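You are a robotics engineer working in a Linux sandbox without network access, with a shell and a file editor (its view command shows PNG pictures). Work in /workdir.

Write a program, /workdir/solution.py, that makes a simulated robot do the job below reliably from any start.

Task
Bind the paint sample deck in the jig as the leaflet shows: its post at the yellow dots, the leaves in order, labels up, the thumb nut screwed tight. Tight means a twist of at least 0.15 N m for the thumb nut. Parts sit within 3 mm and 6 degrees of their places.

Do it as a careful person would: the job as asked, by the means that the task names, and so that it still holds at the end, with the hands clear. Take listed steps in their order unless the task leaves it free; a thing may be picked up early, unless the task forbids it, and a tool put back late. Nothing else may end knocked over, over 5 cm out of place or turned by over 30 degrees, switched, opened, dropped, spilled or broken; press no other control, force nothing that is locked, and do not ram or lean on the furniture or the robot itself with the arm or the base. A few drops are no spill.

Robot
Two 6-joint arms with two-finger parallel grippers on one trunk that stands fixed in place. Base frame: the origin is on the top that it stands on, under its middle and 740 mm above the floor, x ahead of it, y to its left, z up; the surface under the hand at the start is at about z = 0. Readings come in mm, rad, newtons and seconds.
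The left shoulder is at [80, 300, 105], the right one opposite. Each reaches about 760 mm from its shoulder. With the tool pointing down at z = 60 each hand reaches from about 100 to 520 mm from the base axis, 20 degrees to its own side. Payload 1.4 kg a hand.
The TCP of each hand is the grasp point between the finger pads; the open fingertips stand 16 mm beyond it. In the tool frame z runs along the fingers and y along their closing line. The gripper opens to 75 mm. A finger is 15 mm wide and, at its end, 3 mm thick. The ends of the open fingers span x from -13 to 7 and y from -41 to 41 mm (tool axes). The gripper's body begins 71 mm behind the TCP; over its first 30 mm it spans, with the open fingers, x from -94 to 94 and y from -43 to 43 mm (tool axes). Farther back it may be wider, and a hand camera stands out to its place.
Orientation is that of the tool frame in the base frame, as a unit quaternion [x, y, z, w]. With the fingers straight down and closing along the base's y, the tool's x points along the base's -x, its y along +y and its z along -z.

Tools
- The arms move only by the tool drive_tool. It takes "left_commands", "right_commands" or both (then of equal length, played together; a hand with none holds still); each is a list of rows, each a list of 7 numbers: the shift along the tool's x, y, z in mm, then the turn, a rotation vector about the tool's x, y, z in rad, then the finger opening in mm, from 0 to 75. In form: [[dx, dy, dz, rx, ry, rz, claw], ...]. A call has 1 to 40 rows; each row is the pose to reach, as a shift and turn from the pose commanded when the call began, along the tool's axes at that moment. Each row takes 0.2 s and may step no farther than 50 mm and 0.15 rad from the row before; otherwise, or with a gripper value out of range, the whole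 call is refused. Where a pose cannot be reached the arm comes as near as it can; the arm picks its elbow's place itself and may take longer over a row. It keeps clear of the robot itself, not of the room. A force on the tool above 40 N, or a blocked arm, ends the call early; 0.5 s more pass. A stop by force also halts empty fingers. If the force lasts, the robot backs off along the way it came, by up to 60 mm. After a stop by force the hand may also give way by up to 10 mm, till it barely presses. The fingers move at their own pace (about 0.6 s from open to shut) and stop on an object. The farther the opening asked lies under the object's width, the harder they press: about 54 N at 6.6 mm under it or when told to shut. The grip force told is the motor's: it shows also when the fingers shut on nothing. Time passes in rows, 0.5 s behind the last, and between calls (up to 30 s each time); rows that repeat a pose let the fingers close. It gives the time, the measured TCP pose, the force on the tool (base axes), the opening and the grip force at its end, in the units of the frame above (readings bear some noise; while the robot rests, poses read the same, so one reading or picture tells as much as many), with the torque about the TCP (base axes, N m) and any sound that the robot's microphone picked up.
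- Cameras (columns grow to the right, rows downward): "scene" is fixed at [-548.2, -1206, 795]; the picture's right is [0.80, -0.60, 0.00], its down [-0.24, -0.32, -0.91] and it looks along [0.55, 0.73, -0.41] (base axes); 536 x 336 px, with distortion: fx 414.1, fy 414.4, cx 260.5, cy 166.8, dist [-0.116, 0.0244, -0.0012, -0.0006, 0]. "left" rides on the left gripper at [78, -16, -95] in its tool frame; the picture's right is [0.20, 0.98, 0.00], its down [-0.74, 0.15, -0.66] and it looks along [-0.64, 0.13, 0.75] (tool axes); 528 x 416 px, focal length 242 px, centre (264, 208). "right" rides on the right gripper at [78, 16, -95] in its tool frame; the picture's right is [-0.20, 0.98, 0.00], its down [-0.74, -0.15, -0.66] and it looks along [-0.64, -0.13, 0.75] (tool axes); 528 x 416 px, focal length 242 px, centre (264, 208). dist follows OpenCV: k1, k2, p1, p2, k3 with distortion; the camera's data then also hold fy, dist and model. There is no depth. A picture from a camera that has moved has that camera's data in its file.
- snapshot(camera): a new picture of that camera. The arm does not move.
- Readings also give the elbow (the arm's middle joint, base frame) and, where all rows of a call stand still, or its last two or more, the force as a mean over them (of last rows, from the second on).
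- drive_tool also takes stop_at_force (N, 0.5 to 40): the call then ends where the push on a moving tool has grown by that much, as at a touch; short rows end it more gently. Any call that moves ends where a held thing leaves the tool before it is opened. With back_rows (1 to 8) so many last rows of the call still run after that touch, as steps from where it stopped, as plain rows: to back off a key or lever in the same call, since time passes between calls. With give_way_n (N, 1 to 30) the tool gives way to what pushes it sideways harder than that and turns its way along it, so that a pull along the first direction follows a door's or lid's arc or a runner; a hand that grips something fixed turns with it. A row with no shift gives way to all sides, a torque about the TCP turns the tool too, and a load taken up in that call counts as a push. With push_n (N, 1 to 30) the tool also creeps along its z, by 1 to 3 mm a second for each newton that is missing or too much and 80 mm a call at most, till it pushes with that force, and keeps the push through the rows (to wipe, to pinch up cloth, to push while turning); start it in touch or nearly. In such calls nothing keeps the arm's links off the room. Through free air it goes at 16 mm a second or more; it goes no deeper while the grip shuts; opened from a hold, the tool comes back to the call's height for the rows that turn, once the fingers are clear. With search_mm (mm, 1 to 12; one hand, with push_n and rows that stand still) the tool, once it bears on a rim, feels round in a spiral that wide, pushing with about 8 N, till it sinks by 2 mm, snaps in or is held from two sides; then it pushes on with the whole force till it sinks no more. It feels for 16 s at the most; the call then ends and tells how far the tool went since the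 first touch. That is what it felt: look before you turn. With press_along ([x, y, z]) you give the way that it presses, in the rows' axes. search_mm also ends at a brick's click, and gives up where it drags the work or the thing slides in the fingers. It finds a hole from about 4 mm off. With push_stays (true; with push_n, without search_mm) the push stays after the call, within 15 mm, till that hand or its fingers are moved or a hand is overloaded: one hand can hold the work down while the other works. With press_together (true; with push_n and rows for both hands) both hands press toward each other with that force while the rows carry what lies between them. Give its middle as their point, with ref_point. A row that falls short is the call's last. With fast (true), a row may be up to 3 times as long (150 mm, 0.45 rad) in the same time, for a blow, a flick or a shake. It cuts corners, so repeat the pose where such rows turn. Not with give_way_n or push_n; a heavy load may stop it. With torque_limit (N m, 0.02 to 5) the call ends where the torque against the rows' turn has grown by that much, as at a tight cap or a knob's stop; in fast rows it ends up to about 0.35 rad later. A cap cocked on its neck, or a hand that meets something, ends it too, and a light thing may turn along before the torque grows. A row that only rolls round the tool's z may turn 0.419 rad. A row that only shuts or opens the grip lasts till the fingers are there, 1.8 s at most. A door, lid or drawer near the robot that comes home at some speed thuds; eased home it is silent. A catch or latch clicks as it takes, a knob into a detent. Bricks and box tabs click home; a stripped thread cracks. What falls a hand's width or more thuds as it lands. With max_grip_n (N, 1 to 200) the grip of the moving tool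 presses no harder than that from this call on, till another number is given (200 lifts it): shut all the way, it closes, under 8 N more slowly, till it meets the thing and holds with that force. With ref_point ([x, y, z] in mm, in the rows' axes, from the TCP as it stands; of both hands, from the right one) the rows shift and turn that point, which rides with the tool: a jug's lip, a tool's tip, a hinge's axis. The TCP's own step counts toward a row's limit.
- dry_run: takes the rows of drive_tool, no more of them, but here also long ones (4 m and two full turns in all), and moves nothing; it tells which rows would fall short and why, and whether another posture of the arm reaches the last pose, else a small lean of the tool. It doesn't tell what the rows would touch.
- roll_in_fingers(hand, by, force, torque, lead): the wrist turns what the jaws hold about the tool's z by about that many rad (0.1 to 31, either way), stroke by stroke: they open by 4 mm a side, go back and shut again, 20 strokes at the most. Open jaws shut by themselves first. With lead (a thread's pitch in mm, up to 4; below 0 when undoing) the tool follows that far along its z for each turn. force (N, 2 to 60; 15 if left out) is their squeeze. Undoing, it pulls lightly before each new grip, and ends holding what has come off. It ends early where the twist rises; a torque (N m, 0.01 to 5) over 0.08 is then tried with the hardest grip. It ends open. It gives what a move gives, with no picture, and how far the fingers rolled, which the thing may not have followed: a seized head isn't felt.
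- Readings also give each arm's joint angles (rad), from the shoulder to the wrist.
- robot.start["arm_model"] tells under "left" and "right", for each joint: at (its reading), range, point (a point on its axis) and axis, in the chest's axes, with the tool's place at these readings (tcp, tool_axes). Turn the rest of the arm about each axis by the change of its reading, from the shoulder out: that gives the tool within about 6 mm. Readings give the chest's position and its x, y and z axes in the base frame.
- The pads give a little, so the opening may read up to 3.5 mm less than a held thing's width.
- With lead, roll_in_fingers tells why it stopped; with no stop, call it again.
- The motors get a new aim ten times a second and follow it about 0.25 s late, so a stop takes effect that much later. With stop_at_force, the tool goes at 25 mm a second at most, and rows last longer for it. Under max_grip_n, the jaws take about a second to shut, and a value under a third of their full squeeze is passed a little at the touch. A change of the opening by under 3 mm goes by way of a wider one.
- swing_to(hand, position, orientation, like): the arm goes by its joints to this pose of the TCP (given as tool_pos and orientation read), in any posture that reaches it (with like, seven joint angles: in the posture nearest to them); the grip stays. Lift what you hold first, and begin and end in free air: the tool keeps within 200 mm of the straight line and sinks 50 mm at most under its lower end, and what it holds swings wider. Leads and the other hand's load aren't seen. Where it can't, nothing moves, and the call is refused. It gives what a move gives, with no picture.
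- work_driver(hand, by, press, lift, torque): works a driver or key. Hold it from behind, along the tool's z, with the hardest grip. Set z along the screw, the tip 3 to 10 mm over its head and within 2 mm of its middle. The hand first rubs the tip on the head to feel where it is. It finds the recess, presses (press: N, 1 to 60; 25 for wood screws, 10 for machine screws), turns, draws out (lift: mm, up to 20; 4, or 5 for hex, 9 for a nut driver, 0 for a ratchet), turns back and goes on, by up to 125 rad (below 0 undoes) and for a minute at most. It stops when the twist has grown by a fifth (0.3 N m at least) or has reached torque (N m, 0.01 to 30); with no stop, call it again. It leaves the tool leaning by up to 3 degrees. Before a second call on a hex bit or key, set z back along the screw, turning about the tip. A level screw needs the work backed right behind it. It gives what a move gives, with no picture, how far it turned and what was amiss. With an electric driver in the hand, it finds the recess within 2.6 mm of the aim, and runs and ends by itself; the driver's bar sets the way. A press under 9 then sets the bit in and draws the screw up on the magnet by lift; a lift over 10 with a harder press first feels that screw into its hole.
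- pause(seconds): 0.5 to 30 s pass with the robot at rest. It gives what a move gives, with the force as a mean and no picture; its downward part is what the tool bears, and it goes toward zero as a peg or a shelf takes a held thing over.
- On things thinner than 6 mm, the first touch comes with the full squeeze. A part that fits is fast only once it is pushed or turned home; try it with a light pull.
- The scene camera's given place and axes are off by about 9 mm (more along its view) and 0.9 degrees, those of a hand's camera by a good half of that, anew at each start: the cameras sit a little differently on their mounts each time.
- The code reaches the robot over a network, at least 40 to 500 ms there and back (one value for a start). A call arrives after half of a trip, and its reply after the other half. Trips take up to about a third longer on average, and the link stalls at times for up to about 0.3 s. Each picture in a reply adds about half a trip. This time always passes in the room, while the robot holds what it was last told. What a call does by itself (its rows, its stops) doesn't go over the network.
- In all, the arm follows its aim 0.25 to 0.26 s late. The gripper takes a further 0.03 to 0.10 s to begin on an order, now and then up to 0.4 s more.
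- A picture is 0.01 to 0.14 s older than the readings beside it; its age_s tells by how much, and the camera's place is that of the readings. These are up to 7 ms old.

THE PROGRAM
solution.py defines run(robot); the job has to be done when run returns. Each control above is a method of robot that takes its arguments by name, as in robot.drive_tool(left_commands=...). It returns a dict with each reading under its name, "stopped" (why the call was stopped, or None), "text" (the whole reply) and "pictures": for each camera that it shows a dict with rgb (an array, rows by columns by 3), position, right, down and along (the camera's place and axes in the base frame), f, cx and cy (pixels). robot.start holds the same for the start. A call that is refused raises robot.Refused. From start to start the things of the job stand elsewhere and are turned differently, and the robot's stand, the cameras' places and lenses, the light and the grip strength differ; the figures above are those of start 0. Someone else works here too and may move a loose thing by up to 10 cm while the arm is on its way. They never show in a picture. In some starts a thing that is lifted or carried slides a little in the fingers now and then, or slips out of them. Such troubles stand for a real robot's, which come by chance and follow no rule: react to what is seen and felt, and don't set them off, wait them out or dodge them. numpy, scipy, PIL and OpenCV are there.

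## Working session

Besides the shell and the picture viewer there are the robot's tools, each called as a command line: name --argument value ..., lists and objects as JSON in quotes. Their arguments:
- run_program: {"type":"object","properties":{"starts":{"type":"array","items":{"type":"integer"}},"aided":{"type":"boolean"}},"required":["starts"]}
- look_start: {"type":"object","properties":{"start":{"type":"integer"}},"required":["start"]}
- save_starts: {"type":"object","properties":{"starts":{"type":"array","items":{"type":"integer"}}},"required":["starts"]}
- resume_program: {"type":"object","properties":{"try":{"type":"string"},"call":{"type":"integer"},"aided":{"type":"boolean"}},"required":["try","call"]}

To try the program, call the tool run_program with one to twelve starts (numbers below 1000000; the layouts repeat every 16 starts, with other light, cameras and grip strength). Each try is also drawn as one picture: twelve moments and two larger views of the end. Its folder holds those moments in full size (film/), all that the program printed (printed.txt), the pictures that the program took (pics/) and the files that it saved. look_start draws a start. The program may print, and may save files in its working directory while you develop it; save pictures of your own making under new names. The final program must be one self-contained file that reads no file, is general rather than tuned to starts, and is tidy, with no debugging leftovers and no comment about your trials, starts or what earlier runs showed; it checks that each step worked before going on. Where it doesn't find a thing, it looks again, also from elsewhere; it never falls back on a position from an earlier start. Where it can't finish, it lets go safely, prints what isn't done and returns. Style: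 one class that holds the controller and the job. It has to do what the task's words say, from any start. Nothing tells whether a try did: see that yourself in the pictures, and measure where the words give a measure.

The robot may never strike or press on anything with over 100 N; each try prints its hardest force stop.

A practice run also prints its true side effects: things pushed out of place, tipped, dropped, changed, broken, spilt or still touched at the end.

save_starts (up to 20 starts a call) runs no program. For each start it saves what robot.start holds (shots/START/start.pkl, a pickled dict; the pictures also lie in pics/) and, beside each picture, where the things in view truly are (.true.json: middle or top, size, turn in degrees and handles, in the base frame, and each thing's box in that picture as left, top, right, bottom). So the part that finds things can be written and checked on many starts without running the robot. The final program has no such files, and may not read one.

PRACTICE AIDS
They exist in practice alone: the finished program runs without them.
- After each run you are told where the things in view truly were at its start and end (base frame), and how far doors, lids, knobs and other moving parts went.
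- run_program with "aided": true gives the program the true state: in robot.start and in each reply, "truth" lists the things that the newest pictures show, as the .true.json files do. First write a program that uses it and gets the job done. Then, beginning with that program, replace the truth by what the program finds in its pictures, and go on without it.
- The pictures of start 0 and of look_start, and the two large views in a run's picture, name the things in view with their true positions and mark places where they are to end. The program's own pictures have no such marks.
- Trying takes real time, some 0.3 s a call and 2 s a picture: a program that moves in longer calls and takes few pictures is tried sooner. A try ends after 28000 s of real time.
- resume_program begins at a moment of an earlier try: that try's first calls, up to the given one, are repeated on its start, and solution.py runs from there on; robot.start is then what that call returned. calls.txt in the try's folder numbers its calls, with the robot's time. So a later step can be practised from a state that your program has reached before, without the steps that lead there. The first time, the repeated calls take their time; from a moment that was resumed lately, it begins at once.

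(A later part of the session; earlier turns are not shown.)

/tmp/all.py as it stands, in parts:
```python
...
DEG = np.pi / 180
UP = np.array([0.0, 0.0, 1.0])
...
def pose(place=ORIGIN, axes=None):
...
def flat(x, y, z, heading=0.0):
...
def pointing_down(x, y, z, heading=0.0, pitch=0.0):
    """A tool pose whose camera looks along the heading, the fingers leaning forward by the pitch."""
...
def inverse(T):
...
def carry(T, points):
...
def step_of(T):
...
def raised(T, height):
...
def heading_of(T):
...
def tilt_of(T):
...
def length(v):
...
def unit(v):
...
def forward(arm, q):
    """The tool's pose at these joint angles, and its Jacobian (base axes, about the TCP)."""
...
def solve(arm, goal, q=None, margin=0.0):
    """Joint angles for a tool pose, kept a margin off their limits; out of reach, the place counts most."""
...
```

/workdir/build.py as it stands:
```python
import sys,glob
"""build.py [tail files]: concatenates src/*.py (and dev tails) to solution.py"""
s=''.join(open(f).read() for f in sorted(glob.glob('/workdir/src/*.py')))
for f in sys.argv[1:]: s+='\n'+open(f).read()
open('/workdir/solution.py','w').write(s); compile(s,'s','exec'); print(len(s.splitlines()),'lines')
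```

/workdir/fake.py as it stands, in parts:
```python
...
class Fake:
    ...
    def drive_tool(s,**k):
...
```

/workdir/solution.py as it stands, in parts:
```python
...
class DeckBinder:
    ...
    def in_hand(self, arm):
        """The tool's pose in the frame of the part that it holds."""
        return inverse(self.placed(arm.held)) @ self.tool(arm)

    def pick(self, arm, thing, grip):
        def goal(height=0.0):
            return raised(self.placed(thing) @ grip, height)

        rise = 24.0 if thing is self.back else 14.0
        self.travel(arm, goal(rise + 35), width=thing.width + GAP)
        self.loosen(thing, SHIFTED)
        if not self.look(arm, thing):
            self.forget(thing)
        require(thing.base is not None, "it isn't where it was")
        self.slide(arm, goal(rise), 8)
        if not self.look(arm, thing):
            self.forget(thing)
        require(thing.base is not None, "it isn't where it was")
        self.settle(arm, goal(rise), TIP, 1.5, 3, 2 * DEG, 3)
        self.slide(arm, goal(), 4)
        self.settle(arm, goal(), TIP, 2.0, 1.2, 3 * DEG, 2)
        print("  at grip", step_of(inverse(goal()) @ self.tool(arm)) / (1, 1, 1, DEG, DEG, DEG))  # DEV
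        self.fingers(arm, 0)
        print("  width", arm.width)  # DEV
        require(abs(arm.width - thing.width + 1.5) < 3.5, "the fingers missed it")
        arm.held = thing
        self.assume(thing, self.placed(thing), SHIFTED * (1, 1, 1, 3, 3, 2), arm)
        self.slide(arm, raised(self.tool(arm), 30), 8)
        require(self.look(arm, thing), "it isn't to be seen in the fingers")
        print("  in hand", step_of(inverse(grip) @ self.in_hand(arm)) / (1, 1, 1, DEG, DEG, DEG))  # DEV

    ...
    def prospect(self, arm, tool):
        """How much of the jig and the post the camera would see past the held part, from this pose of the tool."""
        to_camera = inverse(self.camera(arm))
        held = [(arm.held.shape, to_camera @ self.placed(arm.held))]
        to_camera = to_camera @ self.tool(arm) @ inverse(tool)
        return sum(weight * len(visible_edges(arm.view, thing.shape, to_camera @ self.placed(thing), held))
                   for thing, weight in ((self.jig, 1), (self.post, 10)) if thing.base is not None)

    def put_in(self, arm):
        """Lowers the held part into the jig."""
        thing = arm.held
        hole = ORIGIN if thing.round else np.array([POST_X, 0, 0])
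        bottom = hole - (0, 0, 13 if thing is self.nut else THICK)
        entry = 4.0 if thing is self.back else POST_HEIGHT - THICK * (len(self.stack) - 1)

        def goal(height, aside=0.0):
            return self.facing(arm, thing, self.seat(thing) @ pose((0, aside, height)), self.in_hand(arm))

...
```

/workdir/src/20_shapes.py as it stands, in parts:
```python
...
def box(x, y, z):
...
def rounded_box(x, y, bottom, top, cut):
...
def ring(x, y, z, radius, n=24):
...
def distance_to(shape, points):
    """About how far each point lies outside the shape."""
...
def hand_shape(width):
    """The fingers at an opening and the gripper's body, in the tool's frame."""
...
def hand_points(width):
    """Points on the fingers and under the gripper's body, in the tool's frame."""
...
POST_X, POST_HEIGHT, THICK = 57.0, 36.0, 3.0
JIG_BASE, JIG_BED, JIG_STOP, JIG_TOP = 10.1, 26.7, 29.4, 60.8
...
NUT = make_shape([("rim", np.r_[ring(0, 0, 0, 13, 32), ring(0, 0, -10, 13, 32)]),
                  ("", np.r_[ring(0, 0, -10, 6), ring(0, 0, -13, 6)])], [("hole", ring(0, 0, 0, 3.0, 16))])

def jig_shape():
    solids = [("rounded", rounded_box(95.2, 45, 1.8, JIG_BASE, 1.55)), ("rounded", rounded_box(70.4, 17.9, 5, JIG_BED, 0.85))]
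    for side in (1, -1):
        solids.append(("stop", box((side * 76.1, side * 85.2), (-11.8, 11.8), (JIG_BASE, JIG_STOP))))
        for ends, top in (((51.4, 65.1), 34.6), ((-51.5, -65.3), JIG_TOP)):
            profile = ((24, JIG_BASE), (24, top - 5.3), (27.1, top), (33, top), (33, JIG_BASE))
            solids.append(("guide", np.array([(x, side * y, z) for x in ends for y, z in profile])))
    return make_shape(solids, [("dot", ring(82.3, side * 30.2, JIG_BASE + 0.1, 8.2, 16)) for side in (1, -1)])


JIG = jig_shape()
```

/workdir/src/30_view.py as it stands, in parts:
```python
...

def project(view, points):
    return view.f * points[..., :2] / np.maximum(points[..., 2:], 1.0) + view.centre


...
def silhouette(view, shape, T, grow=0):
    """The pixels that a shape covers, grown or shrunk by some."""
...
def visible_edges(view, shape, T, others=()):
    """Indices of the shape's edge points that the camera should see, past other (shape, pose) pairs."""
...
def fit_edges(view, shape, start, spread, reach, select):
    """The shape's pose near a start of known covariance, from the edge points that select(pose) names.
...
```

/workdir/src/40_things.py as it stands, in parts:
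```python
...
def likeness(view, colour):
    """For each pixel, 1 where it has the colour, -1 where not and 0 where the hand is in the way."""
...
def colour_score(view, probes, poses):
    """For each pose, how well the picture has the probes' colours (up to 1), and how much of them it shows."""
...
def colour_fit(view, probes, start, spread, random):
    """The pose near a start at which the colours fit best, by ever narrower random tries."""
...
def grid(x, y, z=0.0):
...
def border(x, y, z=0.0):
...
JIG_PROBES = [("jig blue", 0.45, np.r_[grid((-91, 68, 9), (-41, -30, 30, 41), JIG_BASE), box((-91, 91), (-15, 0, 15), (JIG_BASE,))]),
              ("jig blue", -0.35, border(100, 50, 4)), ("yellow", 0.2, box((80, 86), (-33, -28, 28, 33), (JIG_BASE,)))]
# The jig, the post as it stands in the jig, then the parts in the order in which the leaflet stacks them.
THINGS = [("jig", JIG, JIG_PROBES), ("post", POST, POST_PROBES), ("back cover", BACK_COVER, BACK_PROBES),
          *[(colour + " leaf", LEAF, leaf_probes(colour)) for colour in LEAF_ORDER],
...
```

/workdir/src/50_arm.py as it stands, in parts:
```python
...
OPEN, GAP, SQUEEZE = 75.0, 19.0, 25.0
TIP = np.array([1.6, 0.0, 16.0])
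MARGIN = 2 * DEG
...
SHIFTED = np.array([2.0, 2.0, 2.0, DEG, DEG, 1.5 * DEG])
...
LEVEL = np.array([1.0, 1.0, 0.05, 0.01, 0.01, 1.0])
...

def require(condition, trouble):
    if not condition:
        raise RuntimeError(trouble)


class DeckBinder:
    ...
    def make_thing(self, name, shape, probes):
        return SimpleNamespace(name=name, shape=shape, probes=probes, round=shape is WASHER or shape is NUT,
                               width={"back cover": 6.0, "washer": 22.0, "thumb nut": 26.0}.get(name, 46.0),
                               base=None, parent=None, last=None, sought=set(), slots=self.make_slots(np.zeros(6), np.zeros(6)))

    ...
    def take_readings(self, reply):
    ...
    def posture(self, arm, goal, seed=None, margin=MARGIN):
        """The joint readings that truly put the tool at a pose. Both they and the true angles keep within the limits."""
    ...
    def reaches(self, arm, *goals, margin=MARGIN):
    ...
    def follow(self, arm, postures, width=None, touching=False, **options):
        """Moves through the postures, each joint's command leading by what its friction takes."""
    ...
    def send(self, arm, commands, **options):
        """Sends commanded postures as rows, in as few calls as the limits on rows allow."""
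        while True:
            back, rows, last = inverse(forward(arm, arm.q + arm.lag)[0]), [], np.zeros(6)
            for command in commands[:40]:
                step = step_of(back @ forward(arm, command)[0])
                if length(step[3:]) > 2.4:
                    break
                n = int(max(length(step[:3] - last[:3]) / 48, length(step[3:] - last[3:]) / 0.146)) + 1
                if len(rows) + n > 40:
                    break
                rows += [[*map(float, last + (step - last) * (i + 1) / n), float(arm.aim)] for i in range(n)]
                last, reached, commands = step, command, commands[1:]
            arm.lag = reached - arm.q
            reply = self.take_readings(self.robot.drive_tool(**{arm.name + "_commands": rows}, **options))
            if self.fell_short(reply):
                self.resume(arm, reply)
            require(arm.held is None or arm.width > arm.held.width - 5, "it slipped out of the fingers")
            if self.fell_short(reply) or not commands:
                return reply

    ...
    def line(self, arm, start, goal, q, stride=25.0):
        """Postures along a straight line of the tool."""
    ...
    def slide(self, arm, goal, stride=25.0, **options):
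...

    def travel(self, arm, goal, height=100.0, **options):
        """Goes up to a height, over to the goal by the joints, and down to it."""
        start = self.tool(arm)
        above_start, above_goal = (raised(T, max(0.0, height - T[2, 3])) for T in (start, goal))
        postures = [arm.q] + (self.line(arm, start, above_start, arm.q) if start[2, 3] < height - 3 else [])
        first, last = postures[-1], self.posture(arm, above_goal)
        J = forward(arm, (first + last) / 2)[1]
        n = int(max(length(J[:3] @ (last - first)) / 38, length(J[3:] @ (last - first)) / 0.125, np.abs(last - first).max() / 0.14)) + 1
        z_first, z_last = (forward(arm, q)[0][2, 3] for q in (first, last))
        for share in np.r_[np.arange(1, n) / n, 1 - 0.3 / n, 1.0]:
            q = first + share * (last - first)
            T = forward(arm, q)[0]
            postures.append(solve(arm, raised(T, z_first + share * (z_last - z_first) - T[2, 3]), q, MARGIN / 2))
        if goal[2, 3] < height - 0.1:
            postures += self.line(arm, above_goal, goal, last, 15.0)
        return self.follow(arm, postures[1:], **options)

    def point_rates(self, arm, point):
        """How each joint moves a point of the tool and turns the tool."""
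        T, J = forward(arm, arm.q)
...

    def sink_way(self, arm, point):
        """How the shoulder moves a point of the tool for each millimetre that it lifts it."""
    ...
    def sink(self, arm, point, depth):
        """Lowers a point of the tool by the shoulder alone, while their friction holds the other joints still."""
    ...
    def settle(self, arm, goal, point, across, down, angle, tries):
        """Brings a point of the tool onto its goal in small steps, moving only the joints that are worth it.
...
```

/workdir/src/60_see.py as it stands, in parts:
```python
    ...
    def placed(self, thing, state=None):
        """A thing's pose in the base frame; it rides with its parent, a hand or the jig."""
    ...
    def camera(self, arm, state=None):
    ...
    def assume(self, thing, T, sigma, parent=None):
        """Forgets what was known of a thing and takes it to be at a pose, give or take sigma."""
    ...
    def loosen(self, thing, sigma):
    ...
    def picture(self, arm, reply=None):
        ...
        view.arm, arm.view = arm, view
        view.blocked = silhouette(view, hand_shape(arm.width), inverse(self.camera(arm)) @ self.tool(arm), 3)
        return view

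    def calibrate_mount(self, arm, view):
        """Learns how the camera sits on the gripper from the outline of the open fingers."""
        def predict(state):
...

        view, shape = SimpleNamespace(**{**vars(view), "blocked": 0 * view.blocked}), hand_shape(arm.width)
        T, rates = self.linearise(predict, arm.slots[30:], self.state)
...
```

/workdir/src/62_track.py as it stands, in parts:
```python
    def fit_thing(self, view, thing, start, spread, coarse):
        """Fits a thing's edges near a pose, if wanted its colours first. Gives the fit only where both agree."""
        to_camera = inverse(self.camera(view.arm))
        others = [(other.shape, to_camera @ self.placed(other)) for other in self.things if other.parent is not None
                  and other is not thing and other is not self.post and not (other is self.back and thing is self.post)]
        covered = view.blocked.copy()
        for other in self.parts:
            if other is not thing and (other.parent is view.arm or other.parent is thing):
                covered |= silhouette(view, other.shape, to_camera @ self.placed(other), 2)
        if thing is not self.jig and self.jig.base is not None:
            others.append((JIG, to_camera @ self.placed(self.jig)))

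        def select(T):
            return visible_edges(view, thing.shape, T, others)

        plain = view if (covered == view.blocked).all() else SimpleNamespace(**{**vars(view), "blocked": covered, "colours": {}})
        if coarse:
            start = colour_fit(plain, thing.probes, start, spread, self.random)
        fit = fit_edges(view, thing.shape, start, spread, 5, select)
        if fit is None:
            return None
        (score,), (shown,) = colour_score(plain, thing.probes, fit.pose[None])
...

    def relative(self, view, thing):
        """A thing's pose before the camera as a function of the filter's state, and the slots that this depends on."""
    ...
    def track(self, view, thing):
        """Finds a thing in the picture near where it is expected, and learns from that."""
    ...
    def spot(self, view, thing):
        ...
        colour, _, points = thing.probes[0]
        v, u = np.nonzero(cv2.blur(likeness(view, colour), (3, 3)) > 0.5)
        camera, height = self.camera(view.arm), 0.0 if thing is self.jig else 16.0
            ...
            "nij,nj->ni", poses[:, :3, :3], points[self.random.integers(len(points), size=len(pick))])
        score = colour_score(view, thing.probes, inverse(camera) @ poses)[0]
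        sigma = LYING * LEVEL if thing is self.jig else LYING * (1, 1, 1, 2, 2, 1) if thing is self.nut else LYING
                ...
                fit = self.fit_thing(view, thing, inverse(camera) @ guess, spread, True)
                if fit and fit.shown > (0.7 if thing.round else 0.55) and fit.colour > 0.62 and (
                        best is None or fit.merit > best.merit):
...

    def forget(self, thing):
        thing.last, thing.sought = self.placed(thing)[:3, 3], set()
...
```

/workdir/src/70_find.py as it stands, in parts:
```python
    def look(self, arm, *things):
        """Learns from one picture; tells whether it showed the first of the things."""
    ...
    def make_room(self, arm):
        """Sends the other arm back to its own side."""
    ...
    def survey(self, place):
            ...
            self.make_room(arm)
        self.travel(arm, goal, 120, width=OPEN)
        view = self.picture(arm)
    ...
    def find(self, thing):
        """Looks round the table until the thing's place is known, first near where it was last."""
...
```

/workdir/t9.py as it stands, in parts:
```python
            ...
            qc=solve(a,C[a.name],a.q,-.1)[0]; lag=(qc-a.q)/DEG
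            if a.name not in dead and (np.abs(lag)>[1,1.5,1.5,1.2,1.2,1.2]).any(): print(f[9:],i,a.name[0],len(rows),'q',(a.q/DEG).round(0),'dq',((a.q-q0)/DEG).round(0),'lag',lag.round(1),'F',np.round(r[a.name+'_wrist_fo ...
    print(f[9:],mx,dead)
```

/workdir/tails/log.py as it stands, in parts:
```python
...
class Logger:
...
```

View /workdir/v/a.png

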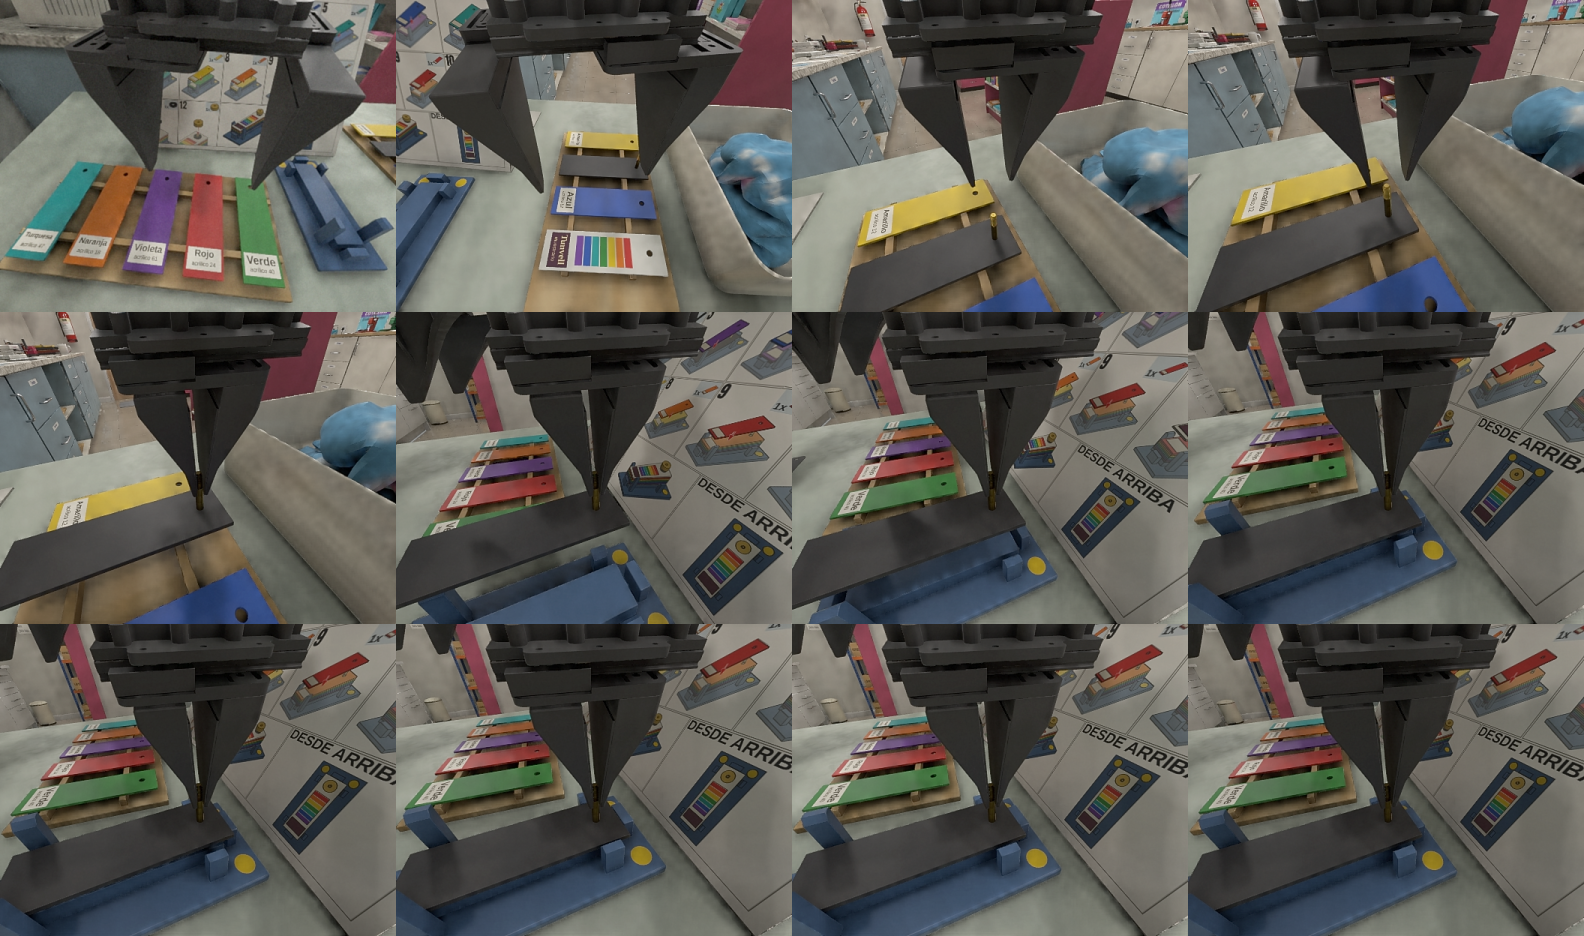

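```bash
cd /workdir && python3 - <<'E'
import re
def sub(f,a,b,n=1):
    s=open(f).read(); assert s.count(a)>=1,(f,a); open(f,'w').write(s.replace(a,b) if n==0 else s.replace(a,b,n))
# jig with the stack as an occluder
sub('src/20_shapes.py','''def jig_shape():
    solids = [("rounded", rounded_box(95.2, 45, 1.8, JIG_BASE, 1.55)), ("rounded", rounded_box(70.4, 17.9, 5, JIG_BED, 0.85))]
''','''def jig_shape(plates=0):
    """The jig, with as many plates in it as hide some of its edges."""
    solids = [("rounded", rounded_box(95.2, 45, 1.8, JIG_BASE, 1.55)), ("rounded", rounded_box(70.4, 17.9, 5, JIG_BED, 0.85))]
    if plates:
        solids.append(("", box((-75.5, 75.5), (-23.5, 23.5), (JIG_BED - 1, JIG_BED + plates * THICK - 0.5))))
''')
sub('src/20_shapes.py','''

JIG = jig_shape()
''','')
sub('src/40_things.py','("jig", JIG, JIG_PROBES)','("jig", jig_shape(), JIG_PROBES)')
s=open('src/50_arm.py').read()
a=s.index('    def travel('); b=s.index('    def point_rates')
s=s[:a]+'''    def arc(self, arm, first, last):
        """Postures from one to another by the joints, without a dip between them."""
        J = forward(arm, (first + last) / 2)[1]
        n = int(max(length(J[:3] @ (last - first)) / 38, length(J[3:] @ (last - first)) / 0.125, np.abs(last - first).max() / 0.14)) + 1
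        z_first, z_last = (forward(arm, q)[0][2, 3] for q in (first, last))
        postures = []
        for share in np.r_[np.arange(1, n) / n, 1 - 0.3 / n, 1.0]:
            q = first + share * (last - first)
            T = forward(arm, q)[0]
            postures.append(solve(arm, raised(T, z_first + share * (z_last - z_first) - T[2, 3]), q, MARGIN / 2))
        return postures

    def travel(self, arm, goal, height=100.0, **options):
        """Goes up to a height, over to the goal and down to it. A way that swings out to the leaflet is drawn in."""
        height += 25 * (arm.held is self.back)
        start = self.tool(arm)
        above_start, above_goal = (raised(T, max(0.0, height - T[2, 3])) for T in (start, goal))
        postures = [arm.q] + (self.line(arm, start, above_start, arm.q) if start[2, 3] < height - 3 else [])
        first, last = postures[-1], self.posture(arm, above_goal)
        way = self.arc(arm, first, last)
        farthest = max([350] + [T[0, 3] for T in (start, goal) if T[1, 3] > -60]) + 12
        if (start[1, 3] + 60) * (goal[1, 3] + 60) < 0 and any(
                x > farthest and y > -130 for x, y in (forward(arm, q)[0][:2, 3] for q in way)):
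            halfway = forward(arm, way[len(way) // 2])[0]
            halfway[:2, 3] = 300, -150
            halfway = solve(arm, halfway, (first + last) / 2, MARGIN)
            way = self.arc(arm, first, halfway) + self.arc(arm, halfway, last)
        if goal[2, 3] < height - 0.1:
            way += self.line(arm, above_goal, goal, last, 15.0)
        return self.follow(arm, postures[1:] + way, **options)

'''+s[b:]
s=s.replace('''            require(arm.held is None or arm.width > arm.held.width - 5, "it slipped out of the fingers")
''','''            if arm.held and arm.width < arm.held.width - 5:
                self.lose(arm.held, "slipped out of the fingers")
''')
s=s.replace('''def require(condition, trouble):
    if not condition:
        raise RuntimeError(trouble)
''','''def require(condition, trouble):
    if not condition:
        raise RuntimeError(trouble)
''')
open('src/50_arm.py','w').write(s)
sub('src/60_see.py','''        view.blocked = silhouette(view, hand_shape(arm.width), inverse(self.camera(arm)) @ self.tool(arm), 3)
        return view
''','''        to_camera = inverse(self.camera(arm))
        view.blocked, view.past_load = silhouette(view, hand_shape(arm.width), to_camera @ self.tool(arm), 3), view
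        if arm.held:
            view.past_load = masked(view, view.blocked | silhouette(view, arm.held.shape, to_camera @ self.placed(arm.held), 2))
        return view
''')
sub('src/60_see.py','''SimpleNamespace(**{**vars(view), "blocked": 0 * view.blocked})''','masked(view, 0 * view.blocked)')
sub('src/30_view.py','''def project(view''','''def masked(view, blocked):
    return SimpleNamespace(**{**vars(view), "blocked": blocked, "colours": {}})


def project(view''')
s=open('src/62_track.py').read()
a=s.index('    def fit_thing('); b=s.index('    def relative')
s=s[:a]+'''    def fit_thing(self, view, thing, start, spread, coarse):
        """Fits a thing's edges near a pose, if wanted its colours first. Gives the fit only where both agree."""
        to_camera = inverse(self.camera(view.arm))
        others = [(other.shape, to_camera @ self.placed(other)) for other in (self.jig, self.parts[len(self.stack)])
                  if other is not thing and other.base is not None and (other is self.jig or other.parent)]

        def select(T):
            return visible_edges(view, thing.shape, T, others)

        plain = view if thing is view.arm.held else view.past_load
        if coarse:
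            start = colour_fit(plain, thing.probes, start, spread, self.random)
        fit = fit_edges(view, thing.shape, start, spread, 5, select)
        if fit is None:
            return None
        (score,), (shown,) = colour_score(plain, thing.probes, fit.pose[None])
        fit.colour, fit.shown = score / max(shown, 0.05), shown
        fit.merit = (fit.quality - 0.3) * fit.colour * np.sqrt(shown)
        return fit if fit.quality > 0.5 and fit.colour > 0.2 and shown > 0.1 else None

'''+s[b:]
s=s.replace('''        v, u = np.nonzero(cv2.blur(likeness(view, colour), (3, 3)) > 0.5)''','''        v, u = np.nonzero(cv2.blur(likeness(view.past_load, colour), (3, 3)) > 0.5)''')
s=s.replace('''score = colour_score(view, thing.probes, inverse(camera) @ poses)[0]''','''score = colour_score(view.past_load, thing.probes, inverse(camera) @ poses)[0]''')
s=s.replace('''fit.colour > 0.62 and (''','''fit.colour > 0.62 and fit.quality > 0.55 and (''')
a=s.index('    def forget(')
s=s[:a]+'''    def lose(self, thing, trouble):
        """Gives up what was believed of a thing's place, and the step in hand with it."""
        thing.last, thing.sought = self.placed(thing)[:3, 3], set()
        for part in self.parts:
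            if part is thing or (part.parent is thing and part not in self.stack):
                part.base = part.parent = None
        for arm in self.arms:
            arm.held = None if arm.held is thing else arm.held
        thing.base = None
        raise RuntimeError(f"the {thing.name} {trouble}")
'''
open('src/62_track.py','w').write(s)
sub('src/70_find.py','self.travel(arm, goal, 120, width=OPEN)','self.travel(arm, goal, 120, width=None if arm.held else OPEN)')
E
cat > src/72_plan.py <<'E'

    # ------------------------------------------------------------ planning

    def seat(self, thing):
        """The pose at which a part belongs."""
        jig, height = self.placed(self.jig), JIG_BED + THICK * len(self.stack) + thing.height
        if thing is self.back:
            return jig @ flat(0, 0, height)
        x, y, _ = (inverse(jig) @ self.placed(self.post))[:3, 3]
        return jig @ flat(x, y, height) if thing.round else jig @ flat(x, y, height, y / 115) @ flat(-POST_X, 0, 0)

    def facing(self, arm, thing, T, grip):
        """The tool's pose that holds a part at a pose; round parts are turned as suits the arm."""
        if not thing.round:
            return T @ grip
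        dx, dy = T[:2, 3] - arm.point[0, :2]
        return T @ flat(0, 0, 0, np.arctan2(dy, dx) + np.pi - heading_of(T @ grip)) @ grip

    def grips(self, thing, T):
        """The arms and the tool poses (in its frame) with which to hold a part that lies at a pose, best first."""
        spot = (POST_X, 0, 20) if thing is self.back else (0, 0, -8) if thing is self.nut else (0, 0, -4.5) if thing.round else (18, 0, -5)
        inward, options = unit((self.placed(self.jig)[:3, 3] - carry(T, spot))[:2]), []
        for arm, heading, pitch in itertools.product(self.arms, range(0, 360, 20 if thing.width < 46 else 180), range(0, 36, 5)):
            grip = pointing_down(*spot, heading * DEG, pitch * DEG) @ pose(-TIP)
            tool = T @ grip
            stretch = length(tool[:2, 3] - arm.point[0, :2])
            cost = stretch / 100 + abs(pitch - 9) / 10 + 8 * abs(tool[2, 1]) + tool[:2, 0] @ inward
            if stretch < 620:
                options.append((cost + (thing is self.back) * np.cos(heading * DEG) ** 2, arm, grip))
        return [option[1:] for option in sorted(options, key=lambda option: option[0])]

    def obstacles(self, thing):
        return [other for other in (self.jig, *self.parts[len(self.stack):]) if other.base is not None and other is not thing]

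    def gap(self, points, thing):
        """How near points come to any thing but this one."""
        return min(distance_to(other.shape, carry(inverse(self.placed(other)), points)).min() for other in self.obstacles(thing))

    def can_take(self, arm, thing, tool, margin):
        """Whether the arm reaches a tool pose, the open hand keeping off the table, other things and the robot itself."""
        points = carry(tool, hand_points(thing.width + GAP))
        if points[:, 2].min() < -6 or not self.reaches(arm, tool, raised(tool, 10), margin=margin) or self.gap(points, thing) < 1:
            return False
        back = inverse(forward(arm, arm.q + arm.lag)[0])
        steps = (step_of(back @ forward(arm, self.posture(arm, raised(tool, height)))[0]) for height in (60, -5))
        reply = self.robot.dry_run(**{arm.name + "_commands": [[*map(float, step), OPEN] for step in steps]})
        if "every row" not in reply["text"]: print("  dry", reply["text"][:300])  # DEV
        return "row 2" not in reply["text"]

    def can_seat(self, arm, thing, grip, margin):
        tool = self.facing(arm, thing, self.seat(thing), grip)
        return self.reaches(arm, tool, raised(tool, 45), margin=margin)

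    def direct_grip(self, thing, T, margin):
        """An arm and a grip that bring a part from a pose straight into the jig, if there are any."""
        return next(((arm, grip) for arm, grip in self.grips(thing, T) if self.can_seat(arm, thing, grip, margin)
                     and self.can_take(arm, thing, self.facing(arm, thing, T, grip) if T[2, 3] == thing.height else T @ grip, margin)), None)

    def plan(self, thing):
        """An arm and a grip with which to take a part: for the way into the jig, or else to lay it down nearer."""
        T = self.placed(thing)
        choice = self.direct_grip(thing, T, 5 * DEG) or self.direct_grip(thing, T, 3 * DEG)
        for margin in (5 * DEG, 2 * DEG, DEG):
            choice = choice or next(((arm, grip) for arm, grip in self.grips(thing, T) if self.can_take(arm, thing, T @ grip, margin)), None)
        require(choice, f"the {thing.name} is out of reach")
        return choice

    def stage(self, arm, thing):
        """A free place on the table between the boards, from which the held part can go into the jig."""
        grip, ahead = self.in_hand(arm), heading_of(self.placed(self.jig))
        outline = ring(0, 0, 0, 30) if thing.round else np.r_[border(80, 30), grid((-10, 45, 4), (-45, 45))]
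        places = [flat(x, y, thing.height, ahead + heading * DEG) for x in range(170, 351, 30) for y in range(-80, 81, 20)
                  for heading in ((0,) if thing.round else range(-90, 91, 30))]
        for T in sorted(places, key=lambda T: length(T[:2, 3] - (250, -30)) + 40 * abs(heading_of(T) - ahead)):
            points, tool = carry(T, outline), self.facing(arm, thing, T, grip)
            if (np.abs(points[:, :2] - (265, -10)) < (140, 112)).all() and self.gap(points + 3 * UP, thing) > 8 and self.reaches(
                    arm, tool, raised(tool, 20), margin=3 * DEG) and self.direct_grip(thing, T, 5 * DEG):
                return tool
        raise RuntimeError(f"there is no place to lay down the {thing.name}")
E
cat > src/74_hand.py <<'E'

    # ------------------------------------------------------------ handling

    def fingers(self, arm, width, force=SQUEEZE):
        arm.aim = width
        self.take_readings(self.robot.drive_tool(**{arm.name + "_commands": [[0.0] * 6 + [float(width)]] * 3}, max_grip_n=force))

    def in_hand(self, arm):
        """The tool's pose in the frame of the part that it holds."""
        return inverse(self.placed(arm.held)) @ self.tool(arm)

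    def pick(self, thing):
        arm, grip = self.plan(thing)
        print("  plan", arm.name, round(heading_of(self.placed(thing) @ grip) / DEG % 360 - 180), round(180 - tilt_of(grip) / DEG), self.placed(thing)[:3, 3], round(tilt_of(self.placed(thing)) / DEG))  # DEV

        def goal(height=0.0):
            return raised(self.placed(thing) @ grip, height)

        if goal()[1, 3] / arm.point[0, 1] < 0.6:
            self.make_room(arm)
        rise = 24.0 if thing is self.back else 14.0
        self.travel(arm, goal(rise + 35), width=thing.width + GAP)
        self.loosen(thing, SHIFTED)
        if not self.look(arm, thing):
            self.lose(thing, "isn't where it was")
        self.slide(arm, goal(rise), 8)
        if not self.look(arm, thing):
            self.lose(thing, "isn't where it was")
        self.settle(arm, goal(rise), TIP, 1.5, 3, 2 * DEG, 3)
        self.slide(arm, goal(), 4, touching=True)
        if carry(goal(), TIP)[2] > 2:
            self.settle(arm, goal(), TIP, 2.0, 1.2, 3 * DEG, 2)
        e = step_of(inverse(goal()) @ self.tool(arm)) / (1, 1, 1, DEG, DEG, DEG)  # DEV
        self.fingers(arm, 0)
        if abs(arm.width - thing.width + 1.5) > 3.5:
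            print("  width", arm.width, e)  # DEV
            self.fingers(arm, thing.width + GAP)
            self.lose(thing, "didn't come between the fingers")
        arm.held = thing
        self.assume(thing, self.placed(thing), SHIFTED * (1, 1, 1, 3, 3, 2), arm)
        self.slide(arm, raised(self.tool(arm), 30), 8)
        fit = self.look(arm, thing)
        print("  grip", e.round(1), arm.width, "in hand", (step_of(inverse(grip) @ self.in_hand(arm)) / (1, 1, 1, DEG, DEG, DEG)).round(1), fit and round(fit.quality, 2))  # DEV

    def let_go(self, arm, parent=None):
        thing, arm.held = arm.held, None
        self.fingers(arm, thing.width + GAP - 4)
        self.assume(thing, self.placed(thing), SHIFTED * (1, 1, 1.5, 2, 2, 1), parent)
        self.slide(arm, raised(self.tool(arm), 45), 8)

    def lay_down(self, arm):
        tool = self.stage(arm, arm.held)
        print("  stage", tool[:3, 3], heading_of(tool) / DEG)  # DEV
        self.make_room(arm)
        self.travel(arm, raised(tool, 20))
        self.slide(arm, tool, 4, touching=True)
        self.let_go(arm)

    def prospect(self, arm, tool):
        """How much of the jig and the post the camera would see past the held part, from this pose of the tool."""
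        to_camera = inverse(self.camera(arm))
        held = [(arm.held.shape, to_camera @ self.placed(arm.held))]
        to_camera = to_camera @ self.tool(arm) @ inverse(tool)
        return sum(weight * len(visible_edges(arm.view, thing.shape, to_camera @ self.placed(thing), held))
                   for thing, weight in ((self.jig, 1), (self.post, 10)) if thing.base is not None)

    def put_in(self, arm):
        """Lowers the held part into the jig."""
        thing = arm.held
        bottom = np.array([0 if thing.round else POST_X, 0, -thing.height])
        entry = JIG_STOP - JIG_BED if thing is self.back else POST_HEIGHT - THICK * (len(self.stack) - 1)
        top = JIG_TOP - JIG_BED if thing is self.back else entry

        def goal(height, aside=0.0):
            return self.facing(arm, thing, self.seat(thing) @ pose((0, aside, height)), self.in_hand(arm))

        def watch(tag=""):
            self.loosen(thing, 0.1 * SHIFTED)
            view = self.picture(arm)
            fits = [self.track(view, other) if other.base is not None else None for other in (thing, self.jig, self.post)]
            off = carry(inverse(self.seat(thing)) @ self.placed(thing), bottom) - bottom
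            e = step_of(inverse(self.seat(thing)) @ self.placed(thing))  # DEV
            print("   ", self.robot.n, tag, " ".join("%d/%d/%d" % (len(f.index), f.quality * 100, f.colour * 100) if f else "-" for f in fits), (off - (0, 0, entry)).round(1), (e[3:] / DEG).round(1))  # DEV
            return fits, off

        self.make_room(arm)
        self.travel(arm, max((goal(top + 22, y) for y in (0, -35, 35, -60, 60)), key=lambda tool: self.prospect(arm, tool)))
        self.loosen(self.jig, SHIFTED * LEVEL)
        fit = watch("aside")[0][1]
        if not fit or fit.colour < 0.45:
            self.lose(self.jig, "isn't where it was")
        self.slide(arm, goal(top + 10), 10)
        watch("over")
        if thing is self.back:
            self.settle(arm, goal(top + 6), carry(inverse(self.in_hand(arm)), (-58, 0, 0)), 1.5, 3, 1.5 * DEG, 4)
            self.slide(arm, goal(entry + 9), 4)
            watch("low")
        for attempt in range(3):
            for _ in range(3):
                point = carry(inverse(self.in_hand(arm)), bottom)
                way = self.sink_way(arm, point)
                self.settle(arm, pose(5 * way) @ goal(entry - 0.5), point, 0.55, 2.0, 1.5 * DEG, 8)
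                off = watch("aim")[1]
                print("        miss", (off[:2] - way[:2] * (off[2] - entry + 0.5)).round(1))  # DEV
                if length(off[:2] - way[:2] * (off[2] - entry + 0.5)) < 0.75:
                    break
            depth = min(entry, 8.0)
            self.sink(arm, point, off[2] - entry + depth + 2)
            self.loosen(thing, 0.5 * SHIFTED)
            self.loosen(self.jig, 0.2 * SHIFTED * LEVEL)
            off = watch("sunk")[1]
            if off[2] < entry - depth / 2 or thing is self.nut:
                break
            print("  MISS")  # DEV
            self.sink(arm, point, -depth - 6)
            watch("up")
        else:
            raise RuntimeError(f"the {thing.name} won't go in")
        if thing is self.nut:
            self.stack.append(thing)
            return
        if thing is not self.back:
            self.slide(arm, goal(2.5), 3, touching=True)
            print("    low", (carry(inverse(self.seat(thing)) @ self.placed(thing), bottom) - bottom).round(1), self.robot.last[arm.name + "_wrist_force"])  # DEV
        self.let_go(arm, self.jig)
        self.loosen(self.jig, 0.5 * SHIFTED * LEVEL)
        self.loosen(self.post, (0.7, 0.7, 0, 0, 0, 0))
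        fits, off = watch("done")
        print("    jig", self.placed(self.jig)[:3, 3].round(1), round(heading_of(self.placed(self.jig)) / DEG, 1))  # DEV
        require(fits[0] and length(off) < 2.5, f"the {thing.name} doesn't sit right")
        if thing is self.back:
            tip = carry(inverse(self.placed(self.jig)) @ self.placed(thing), (POST_X, 0, POST_HEIGHT))
            self.assume(self.post, self.placed(self.jig) @ flat(*tip[:2], JIG_BED + THICK + POST_HEIGHT), (0.7, 0.7, 0.3, 0.002, 0.002, 0.002), self.jig)
        self.stack.append(thing)
        self.jig.shape = jig_shape(min(len(self.stack), 9))

    # ------------------------------------------------------------ the job

    def add(self, thing):
        """Brings a part into the jig, whatever has to be found, picked up or handed over for that."""
        troubles = 0
        while thing not in self.stack:
            try:
                self.find(self.jig)
                arm = next((arm for arm in self.arms if arm.held), None)
                if arm is None:
                    self.find(thing)
                    self.pick(thing)
                elif self.can_seat(arm, thing, self.in_hand(arm), 2 * DEG):
                    self.put_in(arm)
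                else:
                    self.lay_down(arm)
            except RuntimeError as trouble:
                print(f"Trying again: {trouble}.", self.robot.n)  # DEV
                troubles += 1
                require(troubles < 3, trouble)
E
python3 - <<'E'
s=open('/workdir/src/50_arm.py').read()
s=s.replace('''get(name, 46.0),
''','''get(name, 46.0), height=13.0 if shape is NUT else THICK,
''')
open('/workdir/src/50_arm.py','w').write(s)
E
grep -n "part not in\|thing not in\|in self.stack" src/*.py
cat > tails/j2.py <<'E'
def run(robot):
    R=Logger(robot); b=DeckBinder(R)
    try:
        for arm in b.arms: print('mount',b.calibrate_mount(arm,b.picture(arm,R.start)))
        for thing in b.parts[:LAST]:
            print(thing.name,'call',R.n,'t',round(R.t),'cpu',round(_time.process_time()))
            b.add(thing)
    except Exception: _tb.print_exc(file=__import__('sys').stdout)
LAST=10
E
python3 build.py tails/log.py tails/j2.py
```

```text
src/62_track.py:84:            if part is thing or (part.parent is thing and part not in self.stack):
src/74_hand.py:142:        while thing not in self.stack:
1150 lines
```

```bash
cd /workdir && python3 - <<'E'
s=open('src/72_plan.py').read()
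s=s.replace('''        return next(((arm, grip) for arm, grip in self.grips(thing, T) if self.can_seat(arm, thing, grip, margin)
                     and self.can_take(arm, thing, self.facing(arm, thing, T, grip) if T[2, 3] == thing.height else T @ grip, margin)), None)''','''        return next(((arm, grip) for arm, grip in self.grips(thing, T)
                     if self.can_seat(arm, thing, grip, margin) and self.can_take(arm, thing, T @ grip, margin)), None)''')
open('src/72_plan.py','w').write(s)
E
python3 build.py tails/log.py tails/j2.py
```

```text
1150 lines
```

run_program --starts '[1,5]'

```text
start 1: the program ran to its end; ended at 187 s after 130 calls; force stops 0; side effects: swatch purple is still touched; picture: runs/014_start1/film.png
truly, at the start (base frame, mm): binding jig middle [330.0, 50.0, 31.0], turned -90.0 degrees; back cover middle [453.0, -213.0, 38.0], turned 180.0 degrees; purple sample leaf middle [309.0, 300.0, 20.0], turned -96.0 degrees; blue sample leaf middle [385.0, -213.0, 20.0], turned 180.0 degrees; teal sample leaf middle [323.0, 435.0, 20.0], turned -96.0 degrees; green sample leaf middle [294.0, 165.0, 20.0], turned -96.0 degrees; yellow sample leaf middle [521.0, -213.0, 20.0], turned 180.0 degrees; orange sample leaf middle [316.0, 368.0, 20.0], turned -96.0 degrees; red sample leaf middle [301.0, 233.0, 20.0], turned -96.0 degrees; front cover middle [317.0, -213.0, 20.0], turned 180.0 degrees; thumb nut middle [151.0, -316.0, 7.0], turned -171.0 degrees; leaf board middle [309.0, 300.0, 9.0], turned -96.0 degrees; cover board middle [385.0, -213.0, 12.0], turned 180.0 degrees; blue printed t-shirt middle [415.0, -437.0, 37.0], its own corners (two of the hem, then the upper outer ends) [[335.0,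 -445.0, 6.0], [408.0, -429.0, 5.0], [461.0, -537.0, 5.0], [359.0, -367.0, 5.0]], the middle of its top edge [507.0, -461.0, 6.0], 20% lying open; shirt tub middle [420.0, -450.0, 45.0], turned -90.0 degrees; sample deck leaflet middle [549.0, 157.0, 133.0], turned -93.0 degrees
truly, at the end (base frame, mm): binding jig middle [330.0, 50.0, 31.0], turned -90.0 degrees; back cover middle [330.0, 50.0, 46.0], turned -90.0 degrees; purple sample leaf middle [233.0, 394.0, 148.0], turned -69.0 degrees; blue sample leaf middle [385.0, -213.0, 20.0], turned 180.0 degrees; teal sample leaf middle [323.0, 435.0, 20.0], turned -96.0 degrees; green sample leaf middle [294.0, 165.0, 20.0], turned -96.0 degrees; yellow sample leaf middle [521.0, -213.0, 20.0], turned 180.0 degrees; orange sample leaf middle [316.0, 368.0, 20.0], turned -96.0 degrees; red sample leaf middle [301.0, 233.0, 20.0], turned -96.0 degrees; front cover middle [317.0, -213.0, 20.0], turned 180.0 degrees; cover board middle [385.0, -213.0, 12.0], turned 180.0 degrees; leaf board middle [309.0, 300.0, 9.0], turned -96.0 degrees; blue printed t-shirt middle [415.0, -437.0, 37.0], its own corners (two of the hem, then the upper outer ends) [[335.0, -445.0, 6.0], [408.0, -429.0, 5.0], [461.0, -537.0, 5.0], [359.0, -367.0, 5.0]], the middle of its top edge [507.0, -461.0, 6.0], 20% lying open; shirt tub middle [420.0, -450.0, 45.0], turned -90.0 degrees; sample deck leaflet middle [549.0, 157.0, 133.0], turned -93.0 degrees
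        miss [0.2 0.5]
    33 sunk 155/95/96 226/90/95 - [-0.4 -0.3 -1. ] [-0.3  0.5  0.4]
  MISS
    35 up 161/98/99 217/88/99 - [0.  0.  3.4] [0.1 0.1 0.3]
    36 aim 161/98/100 217/87/100 - [0.  0.1 3.4] [0.1 0.1 0.3]
        miss [-0.3 -0.3]
    38 sunk 156/94/96 274/90/88 - [-1.  -1.2 -1.3] [-0.2  0.2 -0.2]
  MISS
    40 up 161/96/97 219/89/100 - [-0.6 -0.6  2. ] [-0.1  0.1 -0. ]
    42 aim 163/98/99 219/86/98 - [0.3 0.4 4. ] [ 0.1 -0.1 -0. ]
        miss [-0.2 -0.1]
    44 sunk 156/94/94 276/92/88 - [-0.7 -1.  -1.3] [ 0.   0.1 -0.2]
  MISS
    46 up 161/94/93 228/89/99 - [-0.5 -0.9 -0. ] [-0.1  0.1 -0. ]
Trying again: the back cover won't go in. 46
  stage [317.   -63.32  36.39] -101.1242794029805
  plan right 79 15 [258.86 -61.03   2.84] 0
  grip [ 1.  -0.1 -0.4  0.1  0.1  0.2] 5.1 in hand [ 1.2 -0.4  1.9 -0.3  0.2 -0.1] 0.99
    62 aside 172/99/95 314/85/97 - [-4.6 25.6 40.6] [ 2.  -1.5 -0.3]
    64 over 172/90/92 185/72/95 - [-1.8  0.6 36.6] [-0.6  0.4  0.1]
    67 low 163/89/95 210/90/97 - [-0.7 -0.6  6.6] [-0.5  0.4 -0.2]
    71 aim 165/95/100 206/88/99 - [0.7 0.4 6.2] [-0.4  0.2 -0. ]
        miss [ 0.1 -0.2]
    73 sunk 157/96/95 227/90/88 - [-0.7 -1.  -1.5] [-1.2  0.9 -0. ]
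    76 done 247/84/89 312/89/58 - [-0.6 -0.6 -2.5] [-0.3  0.2  0.2]
    jig [331.3  51.2   0.2] -0.3
purple leaf call 76 t 100 cpu 8
  plan left -7 10 [310.19 300.93  22.37] 1
  grip [ 1.4  0.3  0.5 -0.1  0.4  0.2] 45.2 in hand [ 1.6 -0.1  1.8 -0.6  0.9  0.3] 0.94
    89 aside 125/90/84 - 123/85/100 [-0.1 63.4 21.4] [0.5 0.2 0.4]
Trying again: the jig isn't where it was. 89
Trying again: the jig isn't to be seen. 109
Trying again: the jig isn't to be seen. 130
Traceback (most recent call last):
  File "solution.py", line 1106, in add
    self.find(self.jig)
    ~~~~~~~~~^^^^^^^^^^
  File "solution.py", line 883, in find
    require(thing.base is not None, f"the {thing.name} isn't to be seen")
    ~~~~~~~^^^^^^^^^^^^^^^^^^^^^^^^^^^^^^^^^^^^^^^^^^^^^^^^^^^^^^^^^^^^^^
  File "solution.py", line 457, in require
    raise RuntimeError(trouble)
RuntimeError: the jig isn't to be seen

During handling of the above exception, another exception occurred:

Traceback (most recent call last):
  File "solution.py", line 1148, in run
    b.add(thing)
    ~~~~~^^^^^^^
  File "solution.py", line 1118, in add
    require(troubles < 3, trouble)
    ~~~~~~~^^^^^^^^^^^^^^^^^^^^^^^
  File "solution.py", line 457, in require
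    raise RuntimeError(trouble)
RuntimeError: the jig isn't to be seen

start 5: the program ran to its end; ended at 168 s after 88 calls; force stops 0; side effects: swatch purple is still touched; picture: runs/014_start5/film.png
truly, at the start (base frame, mm): binding jig middle [280.0, 50.0, 31.0], turned -90.0 degrees; back cover middle [403.0, -213.0, 38.0], turned 180.0 degrees; purple sample leaf middle [253.0, 301.0, 20.0], turned -89.0 degrees; blue sample leaf middle [335.0, -213.0, 20.0], turned 180.0 degrees; teal sample leaf middle [251.0, 437.0, 20.0], turned -89.0 degrees; green sample leaf middle [254.0, 165.0, 20.0], turned -89.0 degrees; yellow sample leaf middle [471.0, -213.0, 20.0], turned 180.0 degrees; orange sample leaf middle [252.0, 369.0, 20.0], turned -89.0 degrees; red sample leaf middle [254.0, 233.0, 20.0], turned -89.0 degrees; front cover middle [267.0, -213.0, 20.0], turned 180.0 degrees; cover board middle [335.0, -213.0, 12.0], turned 180.0 degrees; blue printed t-shirt middle [365.0, -437.0, 37.0], its own corners (two of the hem, then the upper outer ends) [[285.0, -445.0, 6.0], [358.0, -429.0, 5.0], [411.0, -537.0, 5.0], [309.0, -367.0, 5.0]], the middle of its top edge [457.0, -461.0, 6.0], 20% lying open; shirt tub middle [370.0, -450.0, 45.0], turned -90.0 degrees; leaf board middle [253.0, 301.0, 9.0], turned -89.0 degrees; sample deck leaflet middle [524.0, 123.0, 133.0], turned -86.0 degrees; yellow gift box lid middle [420.0, 420.0, -188.0], turned to -0.0 degrees (shut 90.0, open 0.0)
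truly, at the end (base frame, mm): binding jig middle [280.0, 50.0, 31.0], turned -90.0 degrees; back cover middle [280.0, 50.0, 46.0], turned -90.0 degrees; purple sample leaf middle [230.0, 392.0, 150.0], turned -70.0 degrees; blue sample leaf middle [335.0, -213.0, 20.0], turned -180.0 degrees; teal sample leaf middle [251.0, 437.0, 20.0], turned -89.0 degrees; green sample leaf middle [254.0, 165.0, 20.0], turned -89.0 degrees; yellow sample leaf middle [471.0, -213.0, 20.0], turned -180.0 degrees; orange sample leaf middle [252.0, 369.0, 20.0], turned -89.0 degrees; red sample leaf middle [254.0, 233.0, 20.0], turned -89.0 degrees; front cover middle [267.0, -213.0, 20.0], turned -180.0 degrees; leaf board middle [253.0, 301.0, 9.0], turned -89.0 degrees; cover board middle [335.0, -213.0, 12.0], turned -180.0 degrees; blue printed t-shirt middle [365.0, -437.0, 37.0], its own corners (two of the hem, then the upper outer ends) [[285.0, -445.0, 6.0], [358.0, -429.0, 5.0], [411.0, -537.0, 5.0], [309.0, -367.0, 5.0]], the middle of its top edge [457.0, -461.0, 6.0], 20% lying open; shirt tub middle [370.0, -450.0, 45.0], turned -90.0 degrees; sample deck leaflet middle [524.0, 123.0, 133.0], turned -86.0 degrees; yellow gift box middle [233.0, 420.0, -188.0], turned -90.0 degrees
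truly, parts that move: yellow gift box lid turns from 90 (shut) to 0 (open) degrees: -0 at the start, -0 to -0 on the way, -0 at the end; yellow gift box back wall turns from 90 (shut) to 0 (open) degrees: -0 at the start, -0 to -0 on the way, -0 at the end; yellow gift box front wall turns from 90 (shut) to 0 (open) degrees: -0 at the start, -0 to -0 on the way, -0 at the end
mount True
mount True
back cover call 0 t 0 cpu 0
  plan right -11 10 [ 403.37 -215.53   23.57] 0
  grip [ 0.9 -0.7 -0.   0.2  0.4 -0. ] 5.1 in hand [ 0.9 -0.  -0.1 -0.1 -0.1  0. ] 0.98
    16 aside 168/99/90 275/86/89 - [ 4.1 35.5 48.8] [ 3.  -2.5 -0.4]
    18 over 169/94/100 165/83/98 - [-1.3  1.9 38.2] [-0.2 -0.   0.4]
    21 low 162/96/97 217/83/99 - [-0.9 -0.1  4.8] [-0.6  0.3  0.3]
    24 aim 165/95/99 208/83/100 - [ 1.1 -0.1  3.4] [-0.6 -0.1  0.3]
        miss [ 0.7 -0.6]
    29 aim 164/97/99 209/80/99 - [0.  0.4 2.6] [-0.6  0.1  0.1]
        miss [-0.3 -0.1]
    31 sunk 154/87/99 260/85/93 - [-0.3 -0.2 -2.2] [-0.9  0.4  0.1]
    34 done 248/82/96 322/85/67 - [-0.3  0.5 -3.6] [0.5 0.3 0.2]
    jig [282.8  51.3  -0.1] -0.2
purple leaf call 34 t 55 cpu 4
  plan left 1 10 [254.42 302.95  23.92] 0
  grip [-0.2 -0.5  0.8  0.   0.1 -0.1] 45.1 in hand [-0.3 -0.   0.7 -0.4  0.3 -0.1] 0.97
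    47 aside 118/96/84 - - [-2.  60.6 20.3] [-0.1  0.  -0.2]
Trying again: the jig isn't where it was. 47
Trying again: the jig isn't to be seen. 67
Trying again: the jig isn't to be seen. 88
Traceback (most recent call last):
  File "solution.py", line 1106, in add
    self.find(self.jig)
    ~~~~~~~~~^^^^^^^^^^
  File "solution.py", line 883, in find
    require(thing.base is not None, f"the {thing.name} isn't to be seen")
    ~~~~~~~^^^^^^^^^^^^^^^^^^^^^^^^^^^^^^^^^^^^^^^^^^^^^^^^^^^^^^^^^^^^^^
  File "solution.py", line 457, in require
    raise RuntimeError(trouble)
RuntimeError: the jig isn't to be seen

During handling of the above exception, another exception occurred:

Traceback (most recent call last):
  File "solution.py", line 1148, in run
    b.add(thing)
    ~~~~~^^^^^^^
  File "solution.py", line 1118, in add
    require(troubles < 3, trouble)
    ~~~~~~~^^^^^^^^^^^^^^^^^^^^^^^
  File "solution.py", line 457, in require
    raise RuntimeError(trouble)
RuntimeError: the jig isn't to be seen
```

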